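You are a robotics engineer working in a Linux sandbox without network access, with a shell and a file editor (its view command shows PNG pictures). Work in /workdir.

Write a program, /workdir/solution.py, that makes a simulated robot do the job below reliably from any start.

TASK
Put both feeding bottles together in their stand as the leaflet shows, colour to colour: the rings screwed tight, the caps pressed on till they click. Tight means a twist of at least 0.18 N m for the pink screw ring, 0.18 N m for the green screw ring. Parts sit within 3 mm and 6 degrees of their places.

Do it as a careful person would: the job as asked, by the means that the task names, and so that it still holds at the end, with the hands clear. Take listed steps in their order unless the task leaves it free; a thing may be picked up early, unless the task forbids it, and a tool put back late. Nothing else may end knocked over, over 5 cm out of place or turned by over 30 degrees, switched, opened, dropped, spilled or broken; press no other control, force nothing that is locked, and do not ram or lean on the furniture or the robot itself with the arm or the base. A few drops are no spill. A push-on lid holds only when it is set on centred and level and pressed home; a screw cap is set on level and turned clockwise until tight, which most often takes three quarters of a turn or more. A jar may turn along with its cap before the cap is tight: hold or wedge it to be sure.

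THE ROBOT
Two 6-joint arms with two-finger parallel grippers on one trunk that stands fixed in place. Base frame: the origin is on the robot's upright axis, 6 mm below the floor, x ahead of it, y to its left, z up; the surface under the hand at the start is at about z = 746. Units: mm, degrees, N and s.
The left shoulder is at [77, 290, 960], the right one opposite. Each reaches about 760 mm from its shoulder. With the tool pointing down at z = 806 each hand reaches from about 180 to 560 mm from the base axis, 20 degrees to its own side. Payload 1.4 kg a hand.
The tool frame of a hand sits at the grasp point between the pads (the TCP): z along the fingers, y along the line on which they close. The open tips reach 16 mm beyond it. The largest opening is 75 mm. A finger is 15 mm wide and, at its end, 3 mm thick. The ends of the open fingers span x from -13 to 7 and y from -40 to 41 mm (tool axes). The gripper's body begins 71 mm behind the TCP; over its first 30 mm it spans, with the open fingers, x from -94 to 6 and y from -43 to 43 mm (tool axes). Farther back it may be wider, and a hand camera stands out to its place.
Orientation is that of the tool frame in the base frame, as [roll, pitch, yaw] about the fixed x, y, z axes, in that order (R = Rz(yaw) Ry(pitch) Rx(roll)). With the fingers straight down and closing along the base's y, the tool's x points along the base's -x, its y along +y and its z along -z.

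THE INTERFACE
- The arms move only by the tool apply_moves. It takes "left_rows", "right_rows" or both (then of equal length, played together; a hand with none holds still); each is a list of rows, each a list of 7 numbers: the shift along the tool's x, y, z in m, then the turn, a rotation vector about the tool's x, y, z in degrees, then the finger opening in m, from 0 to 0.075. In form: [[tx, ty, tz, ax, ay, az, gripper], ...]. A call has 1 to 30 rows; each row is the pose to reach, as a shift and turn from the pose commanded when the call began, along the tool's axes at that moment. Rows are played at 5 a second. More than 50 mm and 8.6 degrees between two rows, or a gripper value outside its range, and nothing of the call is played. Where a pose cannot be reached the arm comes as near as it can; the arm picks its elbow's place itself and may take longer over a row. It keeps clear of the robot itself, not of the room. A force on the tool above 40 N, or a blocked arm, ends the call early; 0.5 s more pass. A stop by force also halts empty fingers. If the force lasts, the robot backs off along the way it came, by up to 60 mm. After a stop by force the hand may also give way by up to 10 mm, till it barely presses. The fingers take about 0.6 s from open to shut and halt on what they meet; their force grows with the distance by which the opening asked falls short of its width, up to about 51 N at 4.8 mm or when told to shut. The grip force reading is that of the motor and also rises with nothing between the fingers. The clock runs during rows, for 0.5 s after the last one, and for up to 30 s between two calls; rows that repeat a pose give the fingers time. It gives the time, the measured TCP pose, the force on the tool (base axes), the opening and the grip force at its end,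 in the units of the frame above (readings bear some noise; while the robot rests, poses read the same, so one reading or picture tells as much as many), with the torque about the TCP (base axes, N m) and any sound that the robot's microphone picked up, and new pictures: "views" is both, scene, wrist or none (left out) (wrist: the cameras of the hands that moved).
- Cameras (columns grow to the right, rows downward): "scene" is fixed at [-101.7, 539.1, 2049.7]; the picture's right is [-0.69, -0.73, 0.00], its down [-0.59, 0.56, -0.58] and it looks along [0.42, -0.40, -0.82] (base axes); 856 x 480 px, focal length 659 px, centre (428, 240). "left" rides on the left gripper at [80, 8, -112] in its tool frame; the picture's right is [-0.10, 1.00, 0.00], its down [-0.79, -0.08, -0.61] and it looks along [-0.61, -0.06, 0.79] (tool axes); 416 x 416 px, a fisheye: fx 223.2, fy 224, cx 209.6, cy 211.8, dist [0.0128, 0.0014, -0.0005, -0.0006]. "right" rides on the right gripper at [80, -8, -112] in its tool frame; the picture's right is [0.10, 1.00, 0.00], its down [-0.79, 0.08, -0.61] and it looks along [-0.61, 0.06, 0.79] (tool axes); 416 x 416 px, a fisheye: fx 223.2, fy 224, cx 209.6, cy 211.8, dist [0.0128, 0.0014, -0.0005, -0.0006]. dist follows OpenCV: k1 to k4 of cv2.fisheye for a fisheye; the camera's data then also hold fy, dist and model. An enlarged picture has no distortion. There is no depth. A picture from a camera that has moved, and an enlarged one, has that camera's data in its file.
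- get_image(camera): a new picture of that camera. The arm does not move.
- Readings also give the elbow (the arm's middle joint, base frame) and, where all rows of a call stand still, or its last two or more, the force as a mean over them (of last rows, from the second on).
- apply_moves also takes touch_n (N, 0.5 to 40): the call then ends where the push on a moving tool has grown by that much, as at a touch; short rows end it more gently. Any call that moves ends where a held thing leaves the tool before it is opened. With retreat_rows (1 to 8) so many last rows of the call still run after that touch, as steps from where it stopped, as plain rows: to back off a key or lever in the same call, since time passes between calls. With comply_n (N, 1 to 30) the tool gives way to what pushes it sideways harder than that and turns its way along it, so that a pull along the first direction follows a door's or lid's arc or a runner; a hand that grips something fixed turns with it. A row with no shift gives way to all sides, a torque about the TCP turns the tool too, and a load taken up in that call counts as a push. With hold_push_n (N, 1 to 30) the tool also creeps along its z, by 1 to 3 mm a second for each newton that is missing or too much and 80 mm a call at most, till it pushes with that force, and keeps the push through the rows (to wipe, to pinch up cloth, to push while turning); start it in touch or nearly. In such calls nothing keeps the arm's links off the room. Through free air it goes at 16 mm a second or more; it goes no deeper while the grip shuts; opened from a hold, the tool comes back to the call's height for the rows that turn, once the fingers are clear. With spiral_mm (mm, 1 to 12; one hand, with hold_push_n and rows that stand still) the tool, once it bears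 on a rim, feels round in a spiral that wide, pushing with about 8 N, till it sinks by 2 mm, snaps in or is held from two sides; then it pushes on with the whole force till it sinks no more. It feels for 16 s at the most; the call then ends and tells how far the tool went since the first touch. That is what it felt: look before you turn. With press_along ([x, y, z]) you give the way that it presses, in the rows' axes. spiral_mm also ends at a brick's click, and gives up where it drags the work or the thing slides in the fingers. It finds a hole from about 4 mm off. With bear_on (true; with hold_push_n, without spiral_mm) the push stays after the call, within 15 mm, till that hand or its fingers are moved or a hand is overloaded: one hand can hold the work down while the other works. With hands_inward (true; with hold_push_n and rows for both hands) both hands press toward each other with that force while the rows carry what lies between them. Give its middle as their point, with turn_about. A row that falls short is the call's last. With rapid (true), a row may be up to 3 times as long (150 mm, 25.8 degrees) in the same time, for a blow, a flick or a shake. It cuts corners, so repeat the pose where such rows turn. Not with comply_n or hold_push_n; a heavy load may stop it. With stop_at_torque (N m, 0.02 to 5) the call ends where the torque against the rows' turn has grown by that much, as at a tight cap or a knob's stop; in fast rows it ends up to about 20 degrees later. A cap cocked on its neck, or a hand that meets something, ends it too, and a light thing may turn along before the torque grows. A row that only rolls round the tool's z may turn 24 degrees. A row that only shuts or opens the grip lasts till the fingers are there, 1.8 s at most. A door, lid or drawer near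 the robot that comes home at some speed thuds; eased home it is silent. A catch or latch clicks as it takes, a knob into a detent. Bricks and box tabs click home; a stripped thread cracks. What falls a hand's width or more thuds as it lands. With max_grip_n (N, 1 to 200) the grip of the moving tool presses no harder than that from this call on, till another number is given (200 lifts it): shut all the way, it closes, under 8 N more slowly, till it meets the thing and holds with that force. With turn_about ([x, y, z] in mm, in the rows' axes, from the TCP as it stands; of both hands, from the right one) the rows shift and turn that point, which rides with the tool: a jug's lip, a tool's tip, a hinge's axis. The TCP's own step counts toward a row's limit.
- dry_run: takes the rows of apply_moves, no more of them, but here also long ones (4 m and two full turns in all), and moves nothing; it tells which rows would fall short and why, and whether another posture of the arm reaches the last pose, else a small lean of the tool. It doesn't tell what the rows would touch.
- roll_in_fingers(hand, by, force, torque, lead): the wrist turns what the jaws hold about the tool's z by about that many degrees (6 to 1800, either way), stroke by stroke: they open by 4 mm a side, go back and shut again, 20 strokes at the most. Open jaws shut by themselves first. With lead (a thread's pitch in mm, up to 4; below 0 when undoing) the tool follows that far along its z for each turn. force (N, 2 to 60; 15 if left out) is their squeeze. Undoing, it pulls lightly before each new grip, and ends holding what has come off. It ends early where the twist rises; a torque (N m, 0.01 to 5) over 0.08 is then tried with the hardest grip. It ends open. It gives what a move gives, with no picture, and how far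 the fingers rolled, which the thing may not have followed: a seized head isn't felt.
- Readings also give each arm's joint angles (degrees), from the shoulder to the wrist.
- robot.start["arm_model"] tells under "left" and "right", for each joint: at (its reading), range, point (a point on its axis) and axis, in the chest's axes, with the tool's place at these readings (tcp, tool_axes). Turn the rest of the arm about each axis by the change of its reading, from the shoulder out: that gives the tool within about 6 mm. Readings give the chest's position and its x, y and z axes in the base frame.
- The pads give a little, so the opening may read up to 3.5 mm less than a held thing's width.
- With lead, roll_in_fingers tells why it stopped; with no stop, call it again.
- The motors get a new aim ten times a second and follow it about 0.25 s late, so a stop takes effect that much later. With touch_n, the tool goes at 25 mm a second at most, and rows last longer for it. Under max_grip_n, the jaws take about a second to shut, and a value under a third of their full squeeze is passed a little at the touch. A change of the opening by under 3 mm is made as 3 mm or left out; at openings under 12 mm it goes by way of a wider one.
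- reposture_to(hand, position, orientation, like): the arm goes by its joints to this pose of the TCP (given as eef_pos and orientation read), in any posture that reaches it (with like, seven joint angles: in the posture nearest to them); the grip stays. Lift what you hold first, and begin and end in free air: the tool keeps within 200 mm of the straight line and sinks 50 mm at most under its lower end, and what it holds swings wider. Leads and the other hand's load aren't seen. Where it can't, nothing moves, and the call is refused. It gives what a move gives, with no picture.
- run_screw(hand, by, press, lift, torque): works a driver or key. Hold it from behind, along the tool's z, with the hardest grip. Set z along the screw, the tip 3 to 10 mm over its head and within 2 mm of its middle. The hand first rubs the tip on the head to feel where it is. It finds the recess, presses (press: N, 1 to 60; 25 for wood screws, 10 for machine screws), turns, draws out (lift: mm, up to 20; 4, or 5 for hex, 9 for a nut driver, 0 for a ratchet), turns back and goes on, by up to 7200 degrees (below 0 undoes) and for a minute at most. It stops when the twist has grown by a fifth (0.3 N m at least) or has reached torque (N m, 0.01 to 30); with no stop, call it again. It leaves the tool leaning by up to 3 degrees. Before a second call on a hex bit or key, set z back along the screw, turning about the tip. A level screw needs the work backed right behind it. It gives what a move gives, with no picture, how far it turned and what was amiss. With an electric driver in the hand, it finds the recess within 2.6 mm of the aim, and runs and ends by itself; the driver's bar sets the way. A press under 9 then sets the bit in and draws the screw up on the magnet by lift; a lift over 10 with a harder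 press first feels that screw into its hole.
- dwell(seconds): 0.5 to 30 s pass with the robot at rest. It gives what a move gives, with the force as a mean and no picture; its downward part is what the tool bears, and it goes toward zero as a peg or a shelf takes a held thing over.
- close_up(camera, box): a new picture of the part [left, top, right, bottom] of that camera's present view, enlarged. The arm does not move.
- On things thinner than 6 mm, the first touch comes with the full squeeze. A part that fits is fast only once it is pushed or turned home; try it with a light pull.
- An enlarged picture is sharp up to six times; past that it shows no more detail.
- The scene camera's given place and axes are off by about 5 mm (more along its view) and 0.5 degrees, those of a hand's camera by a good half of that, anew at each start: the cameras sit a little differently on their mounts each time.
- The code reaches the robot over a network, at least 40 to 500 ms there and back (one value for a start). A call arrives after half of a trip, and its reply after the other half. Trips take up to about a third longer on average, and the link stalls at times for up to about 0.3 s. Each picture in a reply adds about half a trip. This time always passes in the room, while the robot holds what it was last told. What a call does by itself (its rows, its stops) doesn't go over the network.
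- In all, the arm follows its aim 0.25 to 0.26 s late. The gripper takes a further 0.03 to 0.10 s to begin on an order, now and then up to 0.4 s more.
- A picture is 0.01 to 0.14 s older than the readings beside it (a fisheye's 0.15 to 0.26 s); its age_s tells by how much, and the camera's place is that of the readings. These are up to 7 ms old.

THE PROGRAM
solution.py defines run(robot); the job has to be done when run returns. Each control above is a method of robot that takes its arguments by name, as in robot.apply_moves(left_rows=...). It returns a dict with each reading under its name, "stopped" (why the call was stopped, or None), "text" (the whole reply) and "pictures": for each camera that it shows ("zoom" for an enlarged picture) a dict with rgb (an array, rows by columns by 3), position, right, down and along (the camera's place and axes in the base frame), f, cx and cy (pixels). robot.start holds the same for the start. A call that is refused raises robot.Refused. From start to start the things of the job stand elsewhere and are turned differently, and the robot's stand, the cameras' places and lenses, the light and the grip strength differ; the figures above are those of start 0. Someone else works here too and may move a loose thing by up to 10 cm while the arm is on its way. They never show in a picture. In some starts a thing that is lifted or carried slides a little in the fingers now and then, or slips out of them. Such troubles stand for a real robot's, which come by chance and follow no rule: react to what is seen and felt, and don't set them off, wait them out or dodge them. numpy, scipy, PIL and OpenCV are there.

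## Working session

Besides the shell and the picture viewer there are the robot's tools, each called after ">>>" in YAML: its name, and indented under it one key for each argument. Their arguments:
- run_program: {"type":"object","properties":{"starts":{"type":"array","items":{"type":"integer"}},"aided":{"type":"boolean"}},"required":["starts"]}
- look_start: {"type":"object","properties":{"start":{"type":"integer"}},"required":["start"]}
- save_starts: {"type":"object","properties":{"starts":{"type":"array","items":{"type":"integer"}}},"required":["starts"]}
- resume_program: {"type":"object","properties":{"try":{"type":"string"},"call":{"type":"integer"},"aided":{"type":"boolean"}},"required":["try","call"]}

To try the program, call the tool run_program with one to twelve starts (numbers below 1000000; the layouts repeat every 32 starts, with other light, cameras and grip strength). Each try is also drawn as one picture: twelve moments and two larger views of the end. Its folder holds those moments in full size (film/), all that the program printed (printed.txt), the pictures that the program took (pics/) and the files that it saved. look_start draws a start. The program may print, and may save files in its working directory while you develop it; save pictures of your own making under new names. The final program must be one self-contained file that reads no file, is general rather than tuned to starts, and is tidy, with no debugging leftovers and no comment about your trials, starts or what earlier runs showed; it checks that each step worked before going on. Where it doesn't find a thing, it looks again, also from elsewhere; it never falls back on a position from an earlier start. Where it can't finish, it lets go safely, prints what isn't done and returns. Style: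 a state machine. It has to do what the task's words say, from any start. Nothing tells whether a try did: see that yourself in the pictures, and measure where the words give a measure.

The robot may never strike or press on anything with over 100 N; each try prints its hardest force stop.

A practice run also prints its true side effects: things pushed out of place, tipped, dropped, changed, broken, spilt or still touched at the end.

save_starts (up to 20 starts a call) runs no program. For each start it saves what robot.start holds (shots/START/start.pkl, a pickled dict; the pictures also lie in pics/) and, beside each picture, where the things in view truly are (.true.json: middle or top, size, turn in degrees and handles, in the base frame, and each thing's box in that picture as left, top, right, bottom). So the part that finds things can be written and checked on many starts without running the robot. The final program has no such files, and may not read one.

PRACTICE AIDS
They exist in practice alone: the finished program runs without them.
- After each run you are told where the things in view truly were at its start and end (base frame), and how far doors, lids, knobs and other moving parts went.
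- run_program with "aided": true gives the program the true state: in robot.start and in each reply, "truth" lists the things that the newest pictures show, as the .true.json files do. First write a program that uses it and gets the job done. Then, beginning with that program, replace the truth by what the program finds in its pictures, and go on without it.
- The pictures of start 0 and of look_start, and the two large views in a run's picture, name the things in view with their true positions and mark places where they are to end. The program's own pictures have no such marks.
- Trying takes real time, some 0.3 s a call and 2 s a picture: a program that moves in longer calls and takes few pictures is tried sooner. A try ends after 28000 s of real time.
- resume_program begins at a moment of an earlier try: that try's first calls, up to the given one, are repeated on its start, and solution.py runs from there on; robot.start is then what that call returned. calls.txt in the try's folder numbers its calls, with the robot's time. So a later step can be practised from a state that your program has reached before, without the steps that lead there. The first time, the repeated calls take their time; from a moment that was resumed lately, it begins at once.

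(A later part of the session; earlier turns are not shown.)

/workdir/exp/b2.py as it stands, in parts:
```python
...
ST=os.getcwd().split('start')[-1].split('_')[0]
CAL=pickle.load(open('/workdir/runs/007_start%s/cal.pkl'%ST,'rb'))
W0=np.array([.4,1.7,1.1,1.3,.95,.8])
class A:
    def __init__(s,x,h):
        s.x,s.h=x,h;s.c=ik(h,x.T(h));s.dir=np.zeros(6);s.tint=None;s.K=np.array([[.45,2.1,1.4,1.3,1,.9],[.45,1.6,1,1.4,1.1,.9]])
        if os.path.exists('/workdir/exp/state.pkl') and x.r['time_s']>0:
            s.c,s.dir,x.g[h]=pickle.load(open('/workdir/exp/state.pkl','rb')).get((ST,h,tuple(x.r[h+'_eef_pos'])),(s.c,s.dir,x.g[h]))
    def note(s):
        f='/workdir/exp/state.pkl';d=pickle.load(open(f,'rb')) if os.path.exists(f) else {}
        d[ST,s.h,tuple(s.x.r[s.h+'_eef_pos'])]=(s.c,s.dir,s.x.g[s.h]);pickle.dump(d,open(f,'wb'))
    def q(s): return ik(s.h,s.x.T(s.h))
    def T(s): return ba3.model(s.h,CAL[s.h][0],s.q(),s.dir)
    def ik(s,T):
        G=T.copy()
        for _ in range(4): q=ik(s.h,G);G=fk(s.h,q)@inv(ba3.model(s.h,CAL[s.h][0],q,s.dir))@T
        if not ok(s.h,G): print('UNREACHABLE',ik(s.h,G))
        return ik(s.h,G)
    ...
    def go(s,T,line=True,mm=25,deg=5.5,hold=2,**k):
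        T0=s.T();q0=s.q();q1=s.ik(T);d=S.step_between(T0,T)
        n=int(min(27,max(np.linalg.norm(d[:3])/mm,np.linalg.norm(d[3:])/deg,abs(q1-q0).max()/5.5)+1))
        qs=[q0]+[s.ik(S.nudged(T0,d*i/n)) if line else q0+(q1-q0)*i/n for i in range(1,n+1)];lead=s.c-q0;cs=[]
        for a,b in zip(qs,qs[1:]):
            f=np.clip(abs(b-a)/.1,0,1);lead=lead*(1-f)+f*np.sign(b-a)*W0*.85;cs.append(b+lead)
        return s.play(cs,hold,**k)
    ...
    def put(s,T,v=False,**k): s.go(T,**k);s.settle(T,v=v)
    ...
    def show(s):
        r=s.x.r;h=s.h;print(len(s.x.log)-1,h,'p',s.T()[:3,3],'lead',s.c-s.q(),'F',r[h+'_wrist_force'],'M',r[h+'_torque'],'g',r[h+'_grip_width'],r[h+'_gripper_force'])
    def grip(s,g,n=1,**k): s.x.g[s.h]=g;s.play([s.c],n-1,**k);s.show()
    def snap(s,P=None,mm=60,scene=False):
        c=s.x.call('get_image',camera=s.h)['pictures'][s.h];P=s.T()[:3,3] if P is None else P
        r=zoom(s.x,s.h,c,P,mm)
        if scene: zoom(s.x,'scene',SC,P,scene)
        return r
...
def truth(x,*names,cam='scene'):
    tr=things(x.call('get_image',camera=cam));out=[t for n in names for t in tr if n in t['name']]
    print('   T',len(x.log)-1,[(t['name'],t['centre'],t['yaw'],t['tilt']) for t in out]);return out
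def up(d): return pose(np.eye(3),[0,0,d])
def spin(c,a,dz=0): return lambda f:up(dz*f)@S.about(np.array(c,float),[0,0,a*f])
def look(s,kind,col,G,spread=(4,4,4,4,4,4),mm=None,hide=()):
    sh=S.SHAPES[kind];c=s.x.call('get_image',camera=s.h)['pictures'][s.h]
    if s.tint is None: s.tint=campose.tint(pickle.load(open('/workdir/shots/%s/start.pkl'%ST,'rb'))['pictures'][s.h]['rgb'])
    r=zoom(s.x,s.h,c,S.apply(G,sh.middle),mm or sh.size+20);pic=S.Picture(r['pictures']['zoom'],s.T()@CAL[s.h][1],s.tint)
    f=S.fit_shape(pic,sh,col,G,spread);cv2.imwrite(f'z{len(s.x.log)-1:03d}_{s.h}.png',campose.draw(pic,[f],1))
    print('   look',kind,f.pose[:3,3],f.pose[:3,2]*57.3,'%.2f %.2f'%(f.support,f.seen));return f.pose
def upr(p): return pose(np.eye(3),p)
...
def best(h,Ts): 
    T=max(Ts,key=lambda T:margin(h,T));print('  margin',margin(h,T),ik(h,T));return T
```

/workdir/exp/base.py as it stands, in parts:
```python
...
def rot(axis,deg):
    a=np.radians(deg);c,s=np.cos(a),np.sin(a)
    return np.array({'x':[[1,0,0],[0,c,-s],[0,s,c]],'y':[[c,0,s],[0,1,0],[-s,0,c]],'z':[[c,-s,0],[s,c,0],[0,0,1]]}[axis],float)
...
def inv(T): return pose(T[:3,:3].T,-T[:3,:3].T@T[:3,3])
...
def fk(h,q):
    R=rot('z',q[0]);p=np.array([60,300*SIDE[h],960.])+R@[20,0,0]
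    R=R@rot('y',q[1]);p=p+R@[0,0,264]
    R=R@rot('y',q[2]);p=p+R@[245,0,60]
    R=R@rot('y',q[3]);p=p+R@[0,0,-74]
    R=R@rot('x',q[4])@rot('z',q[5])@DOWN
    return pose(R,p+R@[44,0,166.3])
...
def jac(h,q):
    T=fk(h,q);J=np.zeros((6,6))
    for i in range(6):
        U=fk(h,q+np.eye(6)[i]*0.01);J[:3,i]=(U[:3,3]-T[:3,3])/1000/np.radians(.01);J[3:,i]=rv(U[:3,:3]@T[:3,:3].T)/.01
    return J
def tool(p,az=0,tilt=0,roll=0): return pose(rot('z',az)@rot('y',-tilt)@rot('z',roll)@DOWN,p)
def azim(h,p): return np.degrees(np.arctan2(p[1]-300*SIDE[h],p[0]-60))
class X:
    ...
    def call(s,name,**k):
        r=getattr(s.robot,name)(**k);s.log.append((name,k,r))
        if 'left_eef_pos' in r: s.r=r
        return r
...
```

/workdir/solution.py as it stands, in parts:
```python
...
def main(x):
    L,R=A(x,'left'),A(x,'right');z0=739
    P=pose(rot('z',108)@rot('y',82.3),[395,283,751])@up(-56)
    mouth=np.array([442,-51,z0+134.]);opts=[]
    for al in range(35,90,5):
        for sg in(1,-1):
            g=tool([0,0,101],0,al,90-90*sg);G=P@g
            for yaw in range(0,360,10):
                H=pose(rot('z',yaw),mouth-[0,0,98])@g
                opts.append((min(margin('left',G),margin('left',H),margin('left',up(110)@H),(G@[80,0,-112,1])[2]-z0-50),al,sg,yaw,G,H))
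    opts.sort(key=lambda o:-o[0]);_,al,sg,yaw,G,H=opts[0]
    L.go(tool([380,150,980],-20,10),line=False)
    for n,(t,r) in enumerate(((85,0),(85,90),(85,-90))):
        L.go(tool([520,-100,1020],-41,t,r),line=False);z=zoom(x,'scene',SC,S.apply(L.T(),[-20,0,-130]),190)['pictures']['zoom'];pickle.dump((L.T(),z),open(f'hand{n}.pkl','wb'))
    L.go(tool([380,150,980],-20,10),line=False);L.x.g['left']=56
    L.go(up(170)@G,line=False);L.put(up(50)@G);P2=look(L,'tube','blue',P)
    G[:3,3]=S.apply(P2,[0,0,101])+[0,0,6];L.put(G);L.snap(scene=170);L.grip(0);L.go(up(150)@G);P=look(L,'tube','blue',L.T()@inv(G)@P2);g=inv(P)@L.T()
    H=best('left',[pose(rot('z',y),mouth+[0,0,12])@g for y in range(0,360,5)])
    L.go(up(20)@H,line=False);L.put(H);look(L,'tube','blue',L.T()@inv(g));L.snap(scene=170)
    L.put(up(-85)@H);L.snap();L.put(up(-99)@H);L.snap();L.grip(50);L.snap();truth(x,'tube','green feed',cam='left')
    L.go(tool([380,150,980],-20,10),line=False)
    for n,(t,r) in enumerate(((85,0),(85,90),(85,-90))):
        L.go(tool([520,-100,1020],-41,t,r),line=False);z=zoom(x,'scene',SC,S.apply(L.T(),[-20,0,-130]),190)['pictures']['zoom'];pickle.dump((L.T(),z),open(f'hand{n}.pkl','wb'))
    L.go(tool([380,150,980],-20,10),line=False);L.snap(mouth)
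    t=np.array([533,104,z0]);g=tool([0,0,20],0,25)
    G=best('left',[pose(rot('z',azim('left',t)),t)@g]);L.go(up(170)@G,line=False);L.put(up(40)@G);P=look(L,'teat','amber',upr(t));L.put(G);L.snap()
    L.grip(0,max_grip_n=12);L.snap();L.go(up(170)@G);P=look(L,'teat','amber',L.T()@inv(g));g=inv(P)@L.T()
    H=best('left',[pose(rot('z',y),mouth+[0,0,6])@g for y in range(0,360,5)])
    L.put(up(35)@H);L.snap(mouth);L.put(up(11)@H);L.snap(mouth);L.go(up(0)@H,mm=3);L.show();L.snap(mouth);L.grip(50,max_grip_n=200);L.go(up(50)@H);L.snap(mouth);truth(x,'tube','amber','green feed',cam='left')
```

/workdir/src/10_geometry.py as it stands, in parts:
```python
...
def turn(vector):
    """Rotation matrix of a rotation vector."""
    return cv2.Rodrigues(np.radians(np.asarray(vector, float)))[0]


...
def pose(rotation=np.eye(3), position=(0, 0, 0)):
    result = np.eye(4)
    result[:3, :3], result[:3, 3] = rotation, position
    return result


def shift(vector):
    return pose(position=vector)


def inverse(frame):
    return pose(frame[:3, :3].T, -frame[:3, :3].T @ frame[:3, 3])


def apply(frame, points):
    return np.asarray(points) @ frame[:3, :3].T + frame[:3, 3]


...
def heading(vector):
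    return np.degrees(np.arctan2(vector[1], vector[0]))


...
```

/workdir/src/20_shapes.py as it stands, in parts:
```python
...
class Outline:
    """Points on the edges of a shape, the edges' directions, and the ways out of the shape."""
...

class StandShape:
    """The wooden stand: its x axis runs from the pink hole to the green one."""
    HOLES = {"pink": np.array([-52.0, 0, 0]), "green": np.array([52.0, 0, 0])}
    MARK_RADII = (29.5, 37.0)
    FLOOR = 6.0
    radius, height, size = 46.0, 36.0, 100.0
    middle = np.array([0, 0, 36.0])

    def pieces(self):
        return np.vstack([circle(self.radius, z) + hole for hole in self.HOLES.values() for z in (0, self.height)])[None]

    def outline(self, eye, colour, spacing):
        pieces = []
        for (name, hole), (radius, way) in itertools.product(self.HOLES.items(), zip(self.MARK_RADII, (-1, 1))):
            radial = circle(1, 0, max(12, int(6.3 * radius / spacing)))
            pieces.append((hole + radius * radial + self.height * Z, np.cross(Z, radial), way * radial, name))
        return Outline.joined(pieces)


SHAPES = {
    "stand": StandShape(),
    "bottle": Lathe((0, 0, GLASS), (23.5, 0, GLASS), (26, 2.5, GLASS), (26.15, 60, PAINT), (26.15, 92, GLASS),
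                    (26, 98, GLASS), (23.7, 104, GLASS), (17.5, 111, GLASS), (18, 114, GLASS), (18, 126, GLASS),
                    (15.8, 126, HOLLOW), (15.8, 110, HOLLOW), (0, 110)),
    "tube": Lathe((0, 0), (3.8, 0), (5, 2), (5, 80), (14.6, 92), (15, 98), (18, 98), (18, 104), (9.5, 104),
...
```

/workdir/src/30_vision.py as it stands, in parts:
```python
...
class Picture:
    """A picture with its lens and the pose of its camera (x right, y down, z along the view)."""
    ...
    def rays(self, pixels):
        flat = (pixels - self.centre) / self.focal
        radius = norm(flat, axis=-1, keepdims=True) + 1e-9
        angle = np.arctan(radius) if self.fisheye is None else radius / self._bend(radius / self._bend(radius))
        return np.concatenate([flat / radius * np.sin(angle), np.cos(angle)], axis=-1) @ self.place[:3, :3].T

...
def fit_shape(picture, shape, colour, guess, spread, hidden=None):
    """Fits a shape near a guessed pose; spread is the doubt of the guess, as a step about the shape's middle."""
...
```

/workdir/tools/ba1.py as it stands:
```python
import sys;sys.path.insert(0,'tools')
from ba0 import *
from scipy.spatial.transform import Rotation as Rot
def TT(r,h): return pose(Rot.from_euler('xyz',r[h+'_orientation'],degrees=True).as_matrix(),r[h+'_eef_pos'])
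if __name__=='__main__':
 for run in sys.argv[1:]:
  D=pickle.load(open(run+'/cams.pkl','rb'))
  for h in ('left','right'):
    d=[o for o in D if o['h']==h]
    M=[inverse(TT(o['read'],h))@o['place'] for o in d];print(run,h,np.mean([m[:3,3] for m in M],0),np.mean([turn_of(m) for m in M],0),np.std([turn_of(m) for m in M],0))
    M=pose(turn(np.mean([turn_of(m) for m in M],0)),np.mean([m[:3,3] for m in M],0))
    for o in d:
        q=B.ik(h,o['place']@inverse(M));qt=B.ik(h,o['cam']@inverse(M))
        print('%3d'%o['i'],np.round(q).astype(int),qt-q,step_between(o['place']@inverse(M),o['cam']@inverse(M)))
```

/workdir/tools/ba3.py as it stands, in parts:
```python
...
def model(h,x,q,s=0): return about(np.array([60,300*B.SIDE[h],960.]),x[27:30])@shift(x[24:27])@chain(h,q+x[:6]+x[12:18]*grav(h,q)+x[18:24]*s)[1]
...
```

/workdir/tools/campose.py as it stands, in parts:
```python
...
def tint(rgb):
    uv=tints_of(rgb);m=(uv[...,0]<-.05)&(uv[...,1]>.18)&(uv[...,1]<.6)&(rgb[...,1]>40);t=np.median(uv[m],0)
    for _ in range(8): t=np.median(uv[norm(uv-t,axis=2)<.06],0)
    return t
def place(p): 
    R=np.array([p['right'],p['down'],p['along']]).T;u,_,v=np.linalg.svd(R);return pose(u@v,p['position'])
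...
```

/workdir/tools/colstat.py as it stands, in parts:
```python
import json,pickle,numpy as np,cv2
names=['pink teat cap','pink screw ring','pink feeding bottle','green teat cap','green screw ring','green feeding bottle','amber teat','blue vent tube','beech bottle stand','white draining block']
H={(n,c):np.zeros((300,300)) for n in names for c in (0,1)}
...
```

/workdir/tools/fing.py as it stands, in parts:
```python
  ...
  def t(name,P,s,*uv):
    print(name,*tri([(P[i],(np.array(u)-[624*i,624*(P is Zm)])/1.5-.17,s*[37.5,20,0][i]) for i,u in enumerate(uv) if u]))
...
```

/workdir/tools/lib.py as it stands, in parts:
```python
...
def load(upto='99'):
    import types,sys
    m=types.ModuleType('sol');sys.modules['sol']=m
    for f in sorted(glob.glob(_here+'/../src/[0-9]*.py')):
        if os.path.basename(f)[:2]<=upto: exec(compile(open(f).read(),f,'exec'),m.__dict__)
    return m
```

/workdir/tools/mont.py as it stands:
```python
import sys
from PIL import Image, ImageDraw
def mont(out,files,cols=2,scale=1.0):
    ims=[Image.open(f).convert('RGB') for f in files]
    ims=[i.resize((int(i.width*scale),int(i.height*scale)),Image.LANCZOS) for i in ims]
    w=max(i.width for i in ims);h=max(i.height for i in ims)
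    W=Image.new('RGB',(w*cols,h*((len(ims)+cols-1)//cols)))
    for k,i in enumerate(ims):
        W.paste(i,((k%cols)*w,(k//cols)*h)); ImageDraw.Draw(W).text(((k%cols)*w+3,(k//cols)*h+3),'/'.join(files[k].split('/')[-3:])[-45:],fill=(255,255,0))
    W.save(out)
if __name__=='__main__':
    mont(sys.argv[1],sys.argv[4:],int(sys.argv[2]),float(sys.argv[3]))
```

View /workdir/view/a.png

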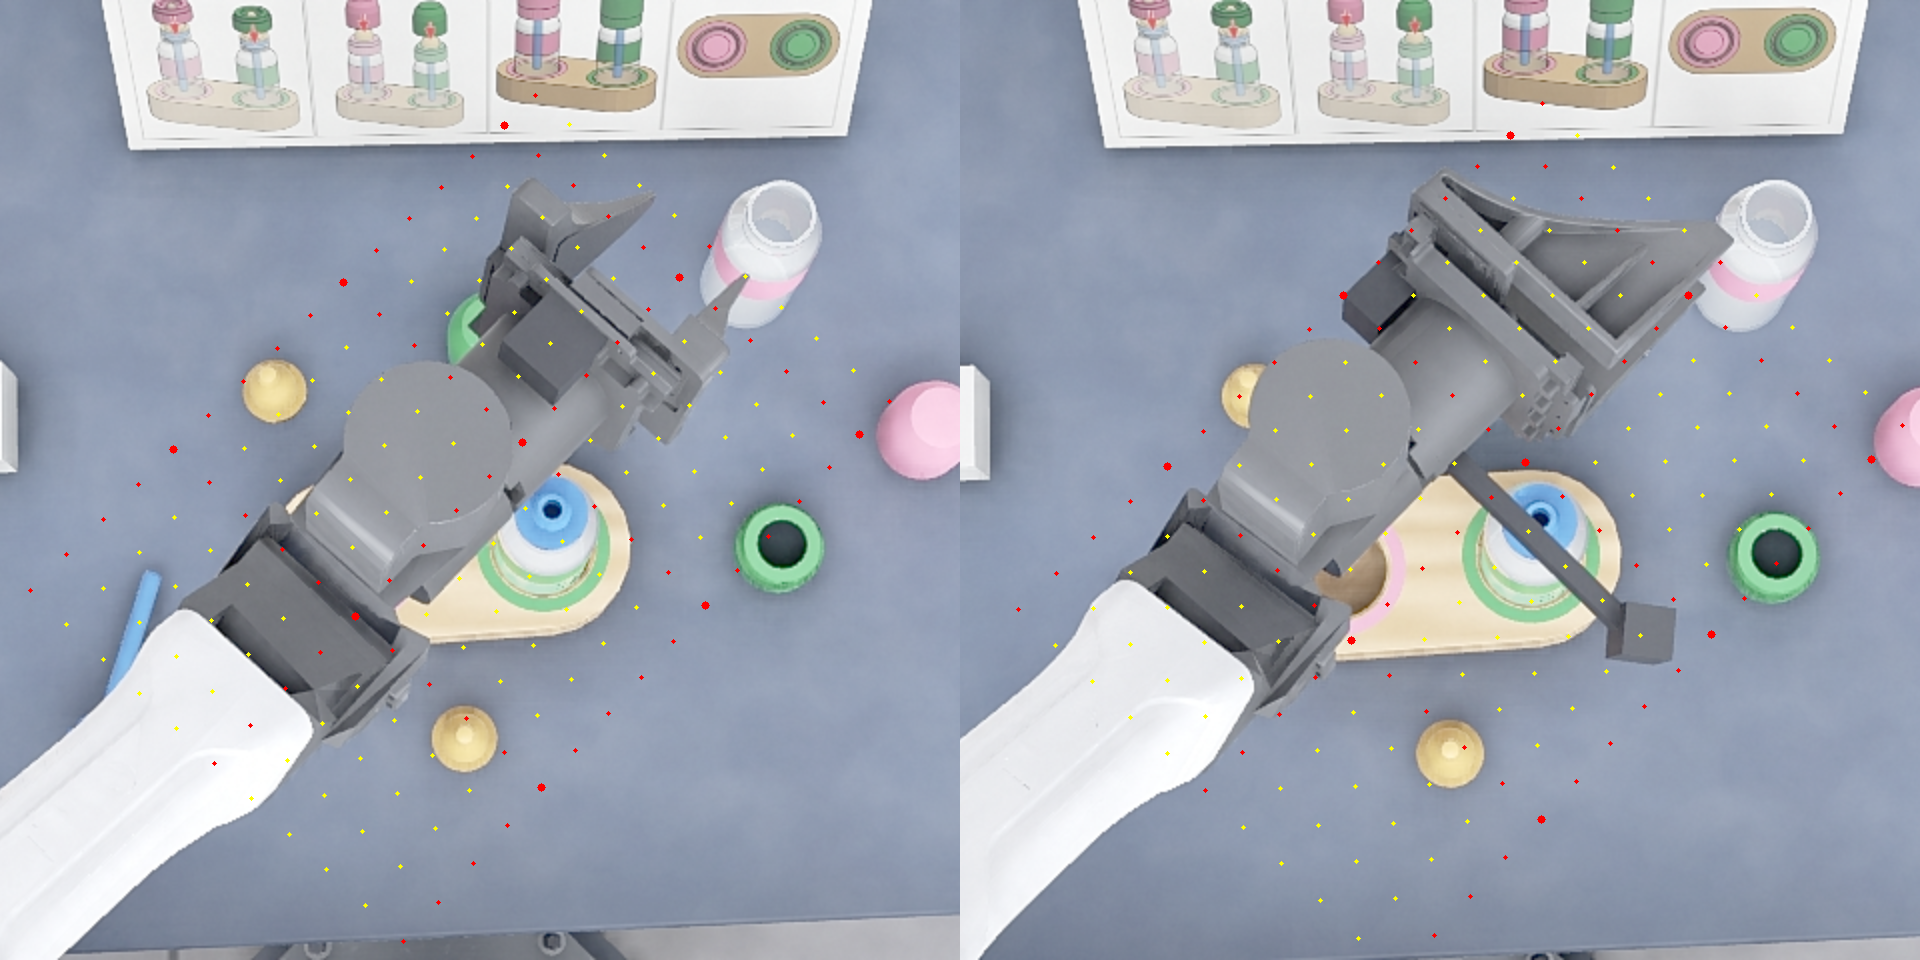

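```bash
cd /workdir && export OMP_NUM_THREADS=1 && python3 - <<'E'
import sys;sys.path.insert(0,'tools')
from ba3 import *
from campose import place
log=pickle.load(open('runs/013_start15/log.pkl','rb'))
for i in range(22,42): print(i,log[i][2].get('time_s'),[(t['centre'],t['yaw']) for t in log[i][2].get('truth',[]) if 'tube' in t['name']][:1],end='; ')
print()
def bp(n,ax,val,pts):
    T,z=pickle.load(open(f'runs/013_start15/hand{n}.pkl','rb'));pic=Picture(z,inverse(T)@place(z),0)
    for u in pts:
        d=pic.rays(np.array([(u[0]-960*n+380)/2,u[1]/2]));o=pic.place[:3,3];print(np.round(o+d*(val-o[ax])/d[ax]),end=' ')
    print()
bp(1,1,-39,[(1733,240),(1716,221),(1650,221),(1590,218),(1540,211),(1490,195),(1444,171),(1411,200),(1615,365),(1640,345)])
bp(1,1,-45,[(1388,240),(1385,255),(1530,440),(1570,365)])
bp(1,1,0,[(1342,305),(1380,340),(1385,258),(1510,400),(1465,458),(1620,602),(1675,607),(1670,662),(1607,657),(1335,575)])
bp(0,0,-85,[(532,178),(510,200),(512,237),(730,345),(690,410),(495,260),(498,348),(555,400),(603,350)])
bp(0,0,-100,[(345,440),(512,440),(428,362),(310,508),(385,580)])
bp(0,0,-65,[(275,508),(428,645),(335,740),(190,612),(310,725)])
E
```

```text
22 103.6 [([395.0, 283.0, 751.0], -159.0)]; 23 None [([395.0, 283.0, 751.0], -159.0)]; 24 None [([395.0, 283.0, 751.0], -159.0)]; 25 105.5 [([387.0, 280.0, 751.0], -159.0)]; 26 106.9 [([387.0, 280.0, 751.0], -159.0)]; 27 108.2 [([387.0, 279.0, 751.0], -160.0)]; 28 109.6 [([387.0, 279.0, 751.0], -160.0)]; 29 111.0 [([387.0, 280.0, 751.0], -160.0)]; 30 112.3 [([387.0, 279.0, 751.0], -160.0)]; 31 113.8 [([388.0, 280.0, 751.0], -161.0)]; 32 115.2 [([389.0, 280.0, 751.0], -162.0)]; 33 116.5 [([388.0, 279.0, 751.0], -162.0)]; 34 117.9 [([387.0, 279.0, 751.0], -163.0)]; 35 119.3 [([387.0, 279.0, 751.0], -163.0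)]; 36 120.7 [([387.0, 279.0, 751.0], -163.0)]; 37 122.1 [([387.0, 279.0, 751.0], -163.0)]; 38 None [([387.0, 279.0, 751.0], -163.0)]; 39 None [([387.0, 279.0, 751.0], -163.0)]; 40 None [([387.0, 279.0, 751.0], -163.0)]; 41 123.9 [([392.0, 279.0, 751.0], -166.0)]; 
[  1. -39.  13.] [ -9. -39.  14.] [-27. -39.  -5.] [-45. -39. -21.] [-61. -39. -32.] [-79. -39. -41.] [-99. -39. -47.] [-99. -39. -65.] [  2. -39. -59.] [  4. -39. -46.] 
[-93. -45. -85.] [-89. -45. -91.] [  -0.  -45. -106.] [ -9. -45. -73.] 
[ -98.    0. -103.] [ -77.    0. -103.] [-99.   0. -76.] [-22.   0. -85.] [ -19.    0. -115.] [  65.    0. -116.] [  82.    0. -102.] [  96.    0. -120.] [  76.   -0. -136.] [ -23.    0. -186.] 
[-85.  56. -46.] [-85.  56. -59.] [-85.  45. -69.] [-85. -41. -45.] [-85. -47. -74.] [-85.  44. -81.] [ -85.   20. -105.] [ -85.   -9. -106.] [-85.  -9. -79.] 
[-100.   33. -173.] [-100.   -9. -132.] [-100.   32. -132.] [-100.   25. -199.] [-100.  -11. -200.] 
[ -65.   41. -201.] [ -65.  -35. -201.] [ -65.  -34. -249.] [ -65.   36. -250.] [ -65.  -23. -251.] 
```

```bash
cd /workdir && export OMP_NUM_THREADS=1 && python3 - <<'E'
import sys;sys.path.insert(0,'tools')
from ba3 import *
from campose import place,tint
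log=pickle.load(open('runs/013_start15/log.pkl','rb'));CAL=pickle.load(open('runs/007_start15/cal.pkl','rb'));h='left'
tn=tint(log[23][2]['pictures'][h]['rgb'])
for i,j in((22,24),(37,39),(42,44)):
    T=model(h,CAL[h][0],B.ik(h,TT(log[i][2],h)));pic=Picture(log[j-1][2]['pictures'][h],T@CAL[h][1],tn)
    c=[t for t in log[j][2]['truth'] if 'tube' in t['name']][0]['centre']
    f=fit_shape(pic,SHAPES['tube'],'blue',pose(turn(Z*108)@turn(Y*82.3),c)@shift(-56*Z),[4]*6);print(c,apply(f.pose,56*Z),heading(f.pose[:3,2]),f.support,apply(inverse(T)@f.pose,101*Z))
print(np.array(log[25][1]['left_rows'])*[1000,1000,1000,1,1,1,1000])
E
```

```text
[395.0, 283.0, 751.0] [398.   286.36 752.92] 108.74917112079368 0.9392265193370166 [-30.6   -6.73  35.  ]
[387.0, 279.0, 751.0] [389.26 283.23 752.43] 112.6451980270844 0.9324324324324325 [-2.27  9.27  9.1 ]
[401.0, 284.0, 905.0] [400.58 284.49 905.27] 108.86854796178575 0.9771689497716894 [-1.98 -0.19 11.  ]
[[-14.92   1.9   11.58   0.63   0.56  -2.48  56.  ]
 [-23.78   0.89  21.74   1.89   0.61  -2.89  56.  ]
 [-32.47  -0.08  32.04   3.12   0.64  -3.27  56.  ]
 [-32.47  -0.08  32.04   3.12   0.64  -3.27  56.  ]
 [-32.47  -0.08  32.04   3.12   0.64  -3.27  56.  ]]
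```

```bash
cd /workdir && sed -n '1p;150,160p' runs/013_start15/calls.txt; python3 - <<'E'
s=open('src/20_shapes.py').read()
s=s.replace('''class StandShape:''','''class Squashed:
    """A soft shape that the fingers have narrowed along its y axis."""

    def __init__(self, shape, share):
        self.shape, self.factors = shape, np.array([1, share, 1])
        self.middle, self.size = shape.middle, shape.size

    def outline(self, eye, colour, spacing):
        edges = self.shape.outline(eye / self.factors, colour, spacing)
        return Outline(edges.points * self.factors, edges.tangents * self.factors, edges.outward, edges.colours)


class StandShape:''').replace("FLOOR = 6.0","FLOOR = 8.0")
open('src/20_shapes.py','w').write(s)
s=open('exp/b2.py').read()
s=s.replace("(ST,h,tuple(x.r[h+'_eef_pos']))","(ST,h,x.r['time_s'])").replace("d[ST,s.h,tuple(s.x.r[s.h+'_eef_pos'])]=(s.c,s.dir,s.x.g[s.h])","d.update({(ST,a.h,s.x.r['time_s']):(a.c,a.dir,s.x.g[a.h]) for a in ARMS})")
s=s.replace("class A:\n    def __init__(s,x,h):\n","ARMS=[]\nclass A:\n    def __init__(s,x,h):\n        ARMS.append(s)\n")
s=s.replace("mm=None,hide=()):\n    sh=S.SHAPES[kind];","mm=None,sq=None):\n    sh=S.SHAPES[kind] if sq is None else S.Squashed(S.SHAPES[kind],sq);")
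s+='''
def sync(s):
    q=s.q();T=fk(s.h,q);r=s.x.call('reposture_to',hand=s.h,position=list(map(float,T[:3,3])),orientation=list(map(float,Rot.from_matrix(T[:3,:3]).as_euler('xyz',degrees=True))),like=s.x.r[s.h+'_joint angles']);s.c=q;s.show();print(r['text'][-200:])
'''
open('exp/b2.py','w').write(s)
E
cat > exp/e7.py <<'E'
def main(x):
    L,R=A(x,'left'),A(x,'right');z0=739;sync(L)
    mouth=np.array([442.5,-51,z0+134.])
    t=np.array([533,104,z0]);g=tool([0,0,20],0,25)
    G=best('left',[pose(rot('z',azim('left',t)),t)@g]);L.go(up(170)@G,line=False);L.put(up(40)@G);P=look(L,'teat','amber',upr(t));L.put(G)
    L.grip(24,3);L.go(up(170)@G)
    for sq in (.8,.85,.95,1,.9): P=look(L,'teat','amber',L.T()@inv(g),(3,3,3,3,3,.1),sq=sq)
    g=inv(P)@L.T()
    H=best('left',[pose(rot('z',y),mouth+[0,0,6])@g for y in range(0,360,5)])
    L.put(up(45)@H);P=look(L,'bottle','green',upr(mouth-[0,0,126]),(2,2,2,1,1,1));H[:3,3]+=S.apply(P,[0,0,126])-mouth
    L.put(up(11)@H);L.snap(mouth);L.go(up(-1)@H,mm=3);L.show();L.snap(mouth);L.grip(50);L.go(up(50)@H);L.snap(mouth);truth(x,'tube','amber','green feed',cam='left')
    L.go(tool([380,250,980],-10,10),line=False)
    t=np.array([449,-185,z0]);g=tool([0,0,19],0,0)
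    G=best('right',[pose(rot('z',azim('right',t)),t)@g]);R.go(up(170)@G,line=False);R.put(up(40)@G);P=look(R,'ring','green',upr(t));G[:3,3]+=P[:3,3]-t;R.put(G);R.snap()
    R.grip(0);R.go(up(170)@G);P=look(R,'ring','green',R.T()@inv(g));g=inv(P)@R.T()
    H=best('right',[pose(rot('z',y),mouth+[0,0,-12+58])@g for y in range(60,150,5)]);H=up(-58)@H
    R.put(up(58)@H,line=False);P=look(R,'bottle','green',upr(mouth-[0,0,126]),(2,2,2,1,1,1));H[:3,3]+=S.apply(P,[0,0,126])-mouth
    R.put(up(26)@H);R.snap(mouth)
    for d in (18,12,6,0,-5): R.go(up(d)@H,mm=3);R.show();R.snap(mouth);truth(x,'green screw','green feed',cam='right')
E
cat exp/base.py exp/b2.py exp/e7.py > solution.py
```

```text
1 4.2 s apply_moves
150 201.5 s apply_moves
151 201.6 s close_up
152 208.2 s apply_moves
153 208.3 s close_up
154 213.9 s apply_moves
155 213.9 s get_image
156 214.0 s close_up
157 216.4 s apply_moves
158 218.6 s apply_moves
159 219.9 s apply_moves
160 221.3 s apply_moves
```

>>> resume_program:
  try: "013_start15"
  call: 154
  aided: true

```text
start 15: the program ran to its end; ended at 324 s after 110 calls; force stops 0; side effects: feed collar green is still touched; picture: runs/014_start15/film.png
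truly, at the start (base frame, mm): beech bottle stand middle [436.0, 1.0, 757.0], turned -83.0 degrees; pink feeding bottle middle [604.0, -166.0, 802.0], turned 75.0 degrees; blue vent tube middle [395.0, 283.0, 751.0], turned -159.0 degrees; amber teat middle [337.0, -11.0, 759.0], turned -175.0 degrees; green feeding bottle middle [572.0, 196.0, 802.0], turned 8.0 degrees; blue vent tube middle [370.0, 179.0, 751.0], turned -95.0 degrees; amber teat middle [533.0, 104.0, 759.0], turned -77.0 degrees; pink screw ring middle [277.0, 318.0, 751.0], turned 145.0 degrees; pink teat cap middle [518.0, -268.0, 764.0], turned 85.0 degrees; green screw ring middle [449.0, -185.0, 751.0], turned -64.0 degrees; green teat cap middle [562.0, -20.0, 764.0], turned 132.0 degrees; white draining block middle [504.0, 311.0, 757.0], turned -86.0 degrees
truly, at the end (base frame, mm): beech bottle stand middle [437.0, 0.0, 757.0], turned -84.0 degrees; pink feeding bottle middle [604.0, -166.0, 802.0], turned 75.0 degrees; blue vent tube middle [442.0, -52.0, 831.0], turned 23.0 degrees; amber teat middle [337.0, -11.0, 759.0], turned -175.0 degrees; green feeding bottle middle [442.0, -52.0, 810.0], turned -51.0 degrees; blue vent tube middle [370.0, 179.0, 751.0], turned -95.0 degrees; amber teat middle [443.0, -53.0, 899.0], turned -54.0 degrees; pink screw ring middle [277.0, 318.0, 751.0], turned 145.0 degrees; pink teat cap middle [518.0, -268.0, 764.0], turned 85.0 degrees; green screw ring middle [443.0, -53.0, 877.0], turned 64.0 degrees; green teat cap middle [562.0, -20.0, 764.0], turned 132.0 degrees; white draining block middle [504.0, 311.0, 757.0], turned -86.0 degrees; leaflet middle [781.0, -10.0, 872.0], turned -87.0 degrees
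-0.12  0.08  0.15]
47 left p [448.84 -58.42 904.85] lead [ 0.19  0.43  1.51 -0.49 -0.68  0.73] F [7.7, -8.1, 6.4] M [0.22, 0.05, -0.02] g 22.0 40.6
50 left p [449.02 -58.2  905.06] lead [ 0.28  0.54  1.35 -0.35 -0.75  0.84] F [-0.2, -0.2, -0.2] M [0.0, -0.02, -0.02] g 50.0 0.1
   T 54 [('blue vent tube', [442.0, -51.0, 831.0], 14.0, 0), ('blue vent tube', [370.0, 179.0, 751.0], -95.0, 82), ('amber teat', [337.0, -11.0, 759.0], -175.0, 0), ('amber teat', [442.0, -51.0, 899.0], -66.0, 0), ('green feeding bottle', [442.0, -51.0, 810.0], -50.0, 0)]
  margin 37.86136150179059 [ 16.47  52.43  -9.57 -42.86  -0.    -0.  ]
62 settled 5 [-0.29  0.57  0.26 -0.22  0.34 -0.02]
   look ring [ 449.13 -184.71  738.8 ] [-0.88 -0.21 57.29] 1.00 1.00
69 settled 4 [ 0.42  0.08  0.65  0.33 -0.78  0.03]
72 right p [ 448.79 -184.78  757.23] lead [ 0.2   0.4   0.57 -0.11 -0.23  0.16] F [0.4, 0.0, 0.5] M [0.03, -0.02, -0.02] g 47.3 53.4
   look ring [ 448.31 -184.78  905.65] [ 0.92  0.42 57.29] 0.78 1.00
  margin 4.471349257659785 [ 38.11  40.69 -31.03  -9.47   0.39 106.66]
83 settled 7 [ 0.21  0.54 -0.95 -0.02  0.13 -0.36]
   look bottle [443.25 -52.43 746.94] [ 0.12 -0.06 57.3 ] 0.56 1.00
88 settled 2 [-0.45  0.17  0.69 -0.17  0.29 -0.18]
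91 right p [444.23 -53.4  898.5 ] lead [-0.05  1.62  0.66 -1.02  0.48 -0.73] F [-0.7, 0.9, 3.3] M [-0.13, 0.08, 0.06] g 47.3 53.9
   T 94 [('green screw ring', [443.0, -53.0, 892.0], 64.0, 1), ('green feeding bottle', [442.0, -52.0, 810.0], -51.0, 0)]
95 right p [444.27 -53.23 892.08] lead [ 0.04  1.66  0.7  -1.06  0.6  -0.65] F [-0.1, -0.3, 3.3] M [-0.12, 0.05, 0.07] g 47.3 53.8
   T 98 [('green screw ring', [443.0, -53.0, 886.0], 64.0, 1), ('green feeding bottle', [442.0, -52.0, 810.0], -51.0, 0)]
99 right p [444.31 -53.13 885.92] lead [ 0.09  1.58  0.8  -1.12  0.6  -0.23] F [0.3, 0.3, 3.5] M [-0.17, 0.04, 0.05] g 47.3 54.0
   T 102 [('green screw ring', [443.0, -53.0, 879.0], 64.0, 1), ('green feeding bottle', [442.0, -52.0, 810.0], -51.0, 0)]
103 right p [444.51 -53.   883.6 ] lead [ 0.14  1.56  1.69 -2.08  0.49  0.4 ] F [-0.3, -1.1, 4.6] M [-0.14, 0.1, -0.04] g 47.3 53.8
   T 106 [('green screw ring', [443.0, -53.0, 878.0], 64.0, 1), ('green feeding bottle', [442.0, -52.0, 810.0], -51.0, 1)]
107 right p [444.15 -52.13 883.12] lead [ 0.04  1.72  2.45 -2.97  0.52  0.66] F [2.8, 2.2, 8.6] M [-0.07, 0.25, 0.0] g 47.3 53.6
   T 110 [('green screw ring', [443.0, -53.0, 877.0], 64.0, 1), ('green feeding bottle', [442.0, -52.0, 810.0], -51.0, 1)]
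```

```bash
cd /workdir && rm -f view/a.png; python3 tools/mont.py view/a.png 5 0.9 runs/014_start15/z*t.png; head -24 runs/014_start15/printed.txt | cut -c1-170; tail -2 runs/014_start15/calls.txt
```

```text
1 left p [380.93 153.23 980.72] lead [ 0.09 -0.05 -0.1   0.04 -0.09  0.  ] F [-0.1, -0.3, -0.2] M [0.0, -0.02, 0.0] g 50.3 0.1
.0
right_joint angles: [-43.3, 5.0, 0.0, 99.1, 74.1, 92.4, -3.2]
right_elbow: [90.9, -328.9, 1223.0]
chest position: [-0.1, -0.0, 960.0]
chest axes: [[1.0, 0.0, 0.0], [0.0, 1.0, 0.0], [0.0, 0.0, 1.0]]
  margin 60.25960259592947 [-22.51  52.91  -9.74 -68.17  -0.    -0.  ]
5 settled 2 [ 0.13  0.55 -1.04 -0.04  0.27  0.14]
   look teat [531.38 105.89 739.67] [-0.46  0.29 57.3 ] 0.93 1.00
12 settled 4 [ 0.39  0.42  0.36 -0.11 -0.37 -0.01]
  !! 13 stopped in row 3 (left hand): the held thing left the tool; the commanded pose is now the measured one ['stopped in row 3 (left hand): the held thing left the too
13 left p [532.76 103.67 758.8 ] lead [0. 0. 0. 0. 0. 0.] F [0.4, 0.0, -0.3] M [-0.01, -0.02, 0.01] g 22.0 40.8
   look teat [534.13 103.96 901.44] [-2.01 -2.41 57.21] 0.36 1.00
   look teat [530.63 107.17 905.23] [-1.86 -3.28 57.18] 0.45 1.00
   look teat [531.6  108.43 905.34] [-2.34 -4.85 57.05] 0.37 1.00
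   look teat [529.26  97.54 904.64] [ 0.18  7.48 56.81] 0.26 1.00
   look teat [530.67 108.12 905.5 ] [-1.74 -4.36 57.11] 0.42 1.00
  margin 36.05592781085661 [-41.87  46.04 -29.95 -41.06   0.69  12.73]
34 settled 9 [ 0.43 -0.42  0.55  0.17  0.39 -0.39]
   look bottle [442.04 -50.36 746.93] [-0.21  0.14 57.3 ] 0.58 1.00
44 settled 7 [-0.28 -0.01 -1.13 -0.12  0.08  0.15]
47 left p [448.84 -58.42 904.85] lead [ 0.19  0.43  1.51 -0.49 -0.68  0.73] F [7.7, -8.1, 6.4] M [0.22, 0.05, -0.02] g 22.0 40.6
50 left p [449.02 -58.2  905.06] lead [ 0.28  0.54  1.35 -0.35 -0.75  0.84] F [-0.2, -0.2, -0.2] M [0.0, -0.02, -0.02] g 50.0 0.1
   T 54 [('blue vent tube', [442.0, -51.0, 831.0], 14.0, 0), ('blue vent tube', [370.0, 179.0, 751.0], -95.0, 82), ('amber teat', [337.0, -11.0, 759.0], -175.0, 0), ('amb
263 324.0 s close_up
264 324.1 s get_image
```

View /workdir/view/a.png

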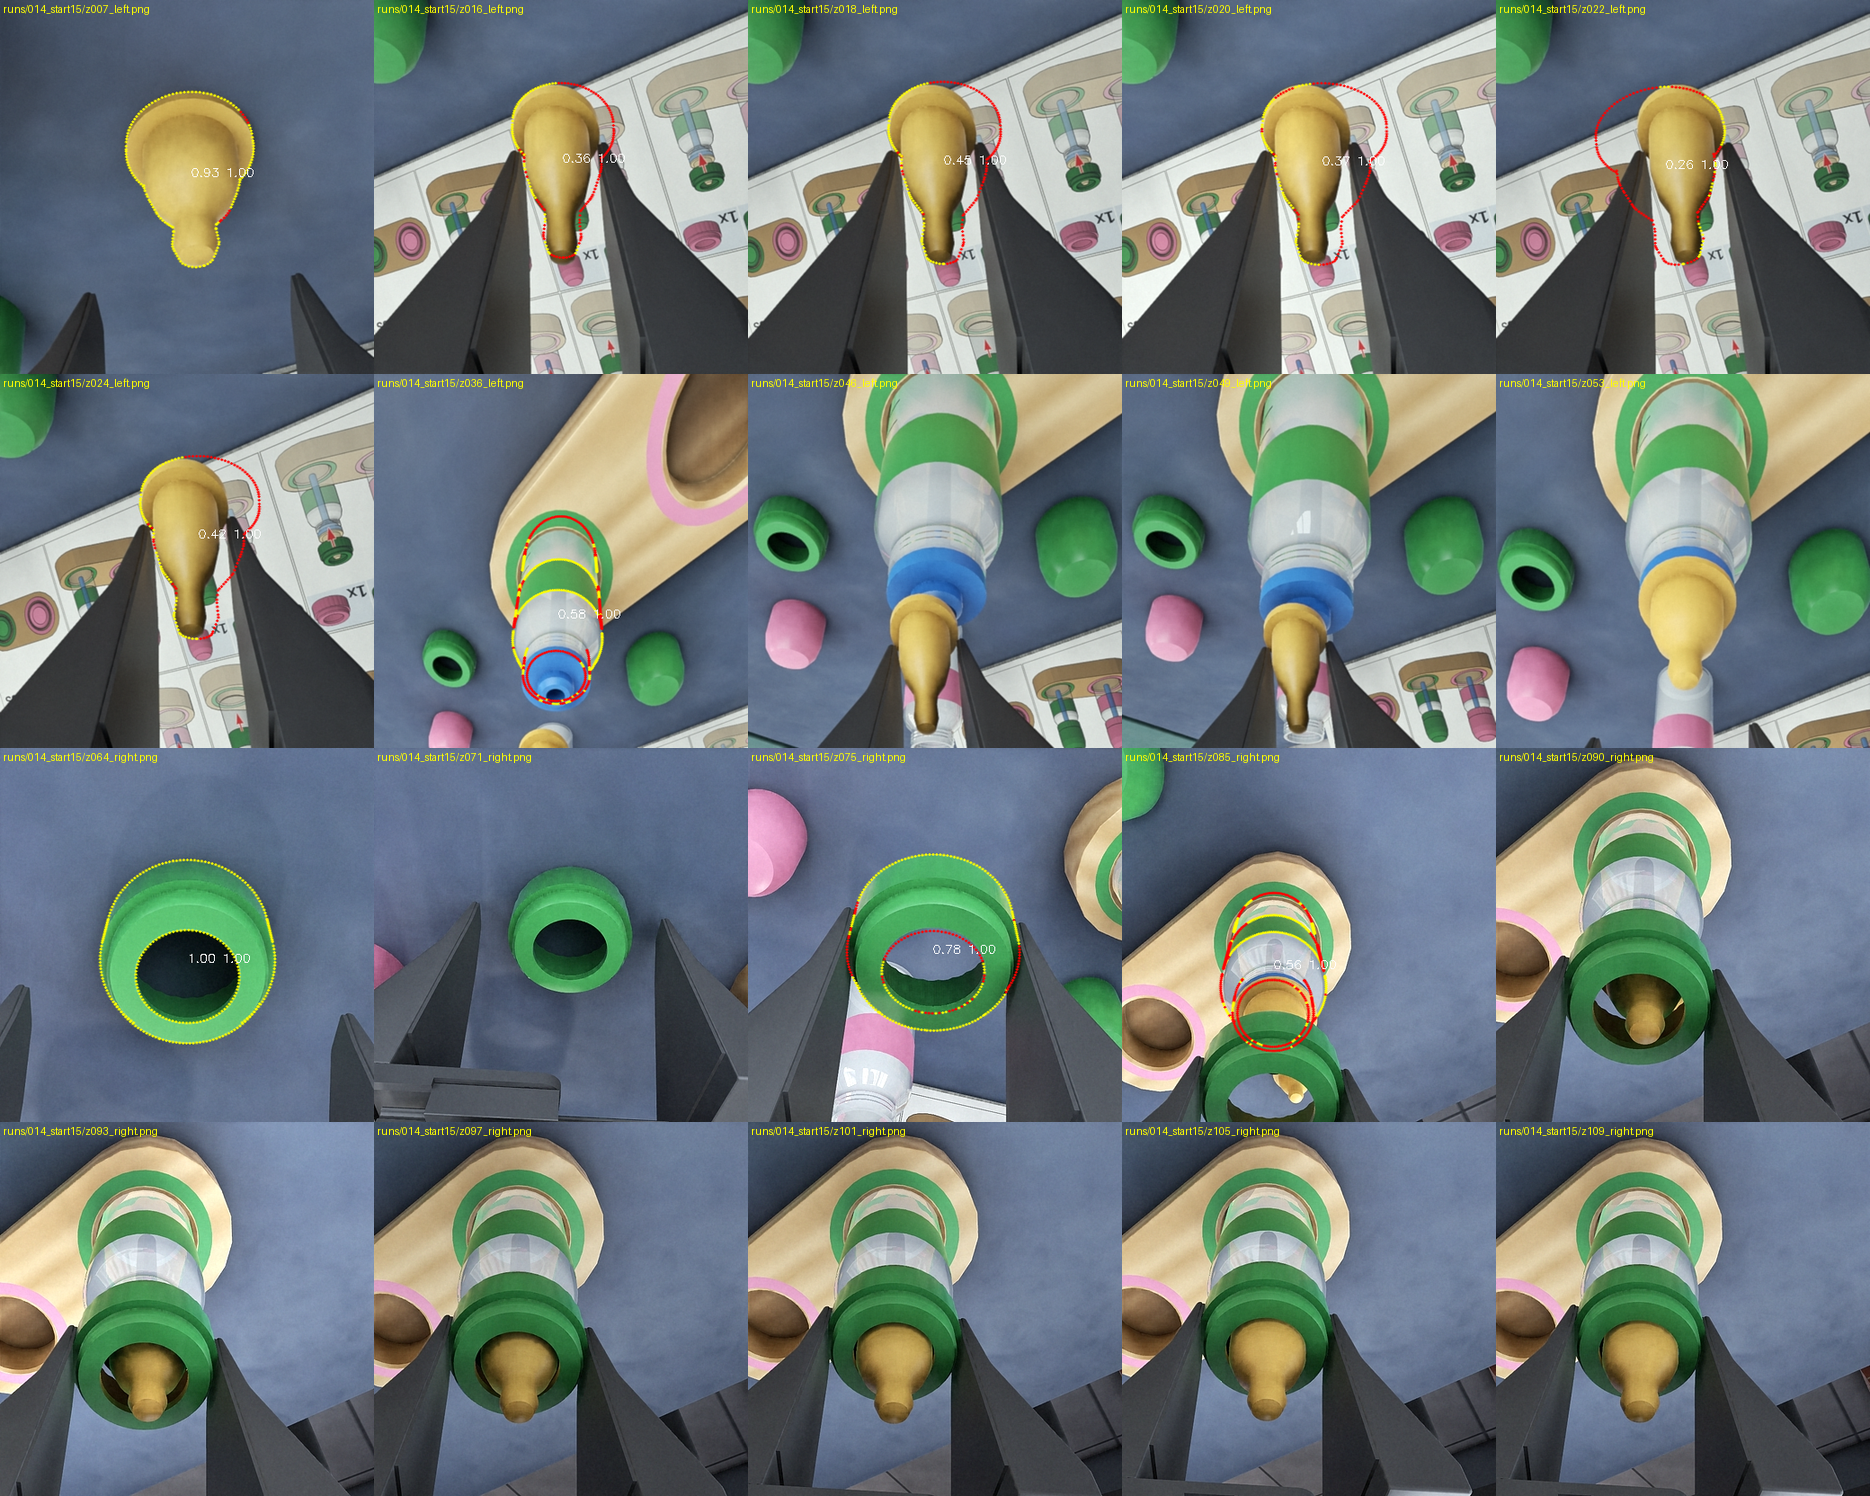

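```bash
cd /workdir && export OMP_NUM_THREADS=1 OPENBLAS_NUM_THREADS=1 && cat > tools/lead2.py <<'E'
import sys;sys.path.insert(0,'tools')
from ba2 import *
L=[];Js=[];F=[]
for run in sys.argv[1:]:
  log=pickle.load(open(run+'/log.pkl','rb'))
  for h in('left','right'):
    c=TT(log[0][2],h)
    for n,k,r in log[1:]:
        if h+'_rows' in k:
            row=np.array(k[h+'_rows'][-1]);c=c@pose(turn(row[3:6]),row[:3]*1000);q=B.ik(h,TT(r,h));qc=B.ik(h,c)
            if len(k[h+'_rows'])>3 and k[h+'_rows'][-1]==k[h+'_rows'][-3] and q[3]<-14:
                L.append(np.radians(qc-q));Js.append(B.jac(h,q));F.append(np.r_[r[h+'_wrist_force'],r[h+'_torque']])
L,Js,F=map(np.array,(L,Js,F));print(len(L),F.std(0))
def pred(x):
    Sx=np.r_[1,1,1,[x[7]]*3];J=Js*Sx[:,None]
    return -Sx*np.linalg.solve(J@J.transpose(0,2,1)+x[6]**2*np.eye(6),(J@(L*x[:6])[...,None]))[...,0]
for l in(.02,.1):
  for sc in(.1,1):
    s=least_squares(lambda x:((pred(x)-F)/[.5,.5,.5,.02,.02,.02]).ravel(),[80,80,80,10,10,10,l,sc],loss='soft_l1');print(s.x,(pred(s.x)-F).std(0))
E
python3 tools/lead2.py runs/007_start15 runs/011_start15;python3 tools/lead2.py runs/007_start4
```

```text
84 [5.77 3.86 3.41 0.1  0.11 0.09]
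[12675.29 -2841.    3288.08 75748.74 77190.81 77853.26 27964.58  -244.71] [5.77 3.86 3.41 0.03 0.03 0.03]
[11306.26 -2534.21  2932.96 67568.14 68853.33 69444.75 24993.89   231.59] [5.77 3.86 3.41 0.03 0.03 0.03]
[79.79 75.8  83.39  9.75 12.05 14.07 -0.    0.  ] [2.76 1.68 4.28 0.09 0.13 0.07]
[ 37.15  41.09 264.24  73.15  47.03  52.78  -0.26   0.1 ] [3.5  2.11 1.56 0.04 0.06 0.03]
68 [5.48 3.81 2.63 0.1  0.1  0.07]
[10016.55  6055.8   6001.56 81332.39 85710.63 74627.67 26575.69   220.16] [5.48 3.81 2.63 0.03 0.03 0.02]
[ 62.4   78.38 132.84  39.04 -46.07 -87.37  20.92  -0.  ] [5.47 3.81 2.63 0.1  0.1  0.07]
[ 14.27  28.74 235.54  50.13  39.07  39.86   0.25  -0.11] [3.39 2.25 1.3  0.04 0.05 0.04]
[ 14.26  28.74 235.54  50.14  39.07  39.86   0.25  -0.11] [3.39 2.25 1.3  0.04 0.05 0.04]
```

```bash
cd /workdir && export OMP_NUM_THREADS=1 OPENBLAS_NUM_THREADS=1 && python3 - <<'E'
s=open('tools/lead2.py').read()
s=s[:s.index('def pred')]+'''
def p1(x,n,rows):
    J=Js[:,rows][:,:,n];return -np.linalg.solve(J@J.transpose(0,2,1)+x[-1]**2*np.eye(3),J@(L[:,n]*x[:-1])[...,None])[...,0]
for n,rows in(([0,1,2],slice(0,3)),([0,1,2,3,4,5],slice(0,3)),([3,4,5],slice(3,6)),([0,1,2,3,4,5],slice(3,6))):
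    s=least_squares(lambda x:((p1(x,n,rows)-F[:,rows])/F[:,rows].std()*10).ravel(),[20]*len(n)+[.05],loss='soft_l1');print(n,s.x,(p1(s.x,n,rows)-F[:,rows]).std(0))
'''
open('tools/lead2.py','w').write(s)
E
python3 tools/lead2.py runs/007_start15;python3 tools/lead2.py runs/007_start4;python3 tools/lead2.py runs/007_start12
```

```text
68 [5.76 3.79 2.62 0.1  0.1  0.08]
[0, 1, 2] [20.01 20.2  20.38  0.  ] [3.61 2.32 3.49]
[0, 1, 2, 3, 4, 5] [20.18 20.   23.91 18.43 19.79 20.03 -0.  ] [5.11 3.3  2.8 ]
[3, 4, 5] [114598.36 120945.06 121997.53    143.99] [0.02 0.03 0.03]
[0, 1, 2, 3, 4, 5] [ 80161.31   3608.98  36150.1  380787.52 394734.27 400835.35    260.06] [0.02 0.03 0.02]
68 [5.48 3.81 2.63 0.1  0.1  0.07]
[0, 1, 2] [20.01 20.22 20.42 -0.  ] [3.46 2.37 3.39]
[0, 1, 2, 3, 4, 5] [20.09 20.57 24.17 18.07 19.5  20.02  0.01] [4.83 3.29 2.76]
[3, 4, 5] [74110.71 78251.49 68951.79   115.21] [0.03 0.03 0.02]
[0, 1, 2, 3, 4, 5] [ 55870.11  32523.31  26881.36 423797.19 441013.19 386479.      275.16] [0.03 0.03 0.02]
67 [5.88 3.74 2.63 0.1  0.1  0.08]
[0, 1, 2] [20.   20.17 20.47  0.  ] [3.87 2.46 3.43]
[0, 1, 2, 3, 4, 5] [19.93 19.84 24.69 18.42 19.55 20.07  0.01] [5.21 3.25 2.79]
[3, 4, 5] [4095.39 4477.21 4397.84   28.14] [0.02 0.03 0.03]
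[0, 1, 2, 3, 4, 5] [11.38  2.84  4.07 47.77 42.87 47.96  2.52] [0.02 0.03 0.03]
```

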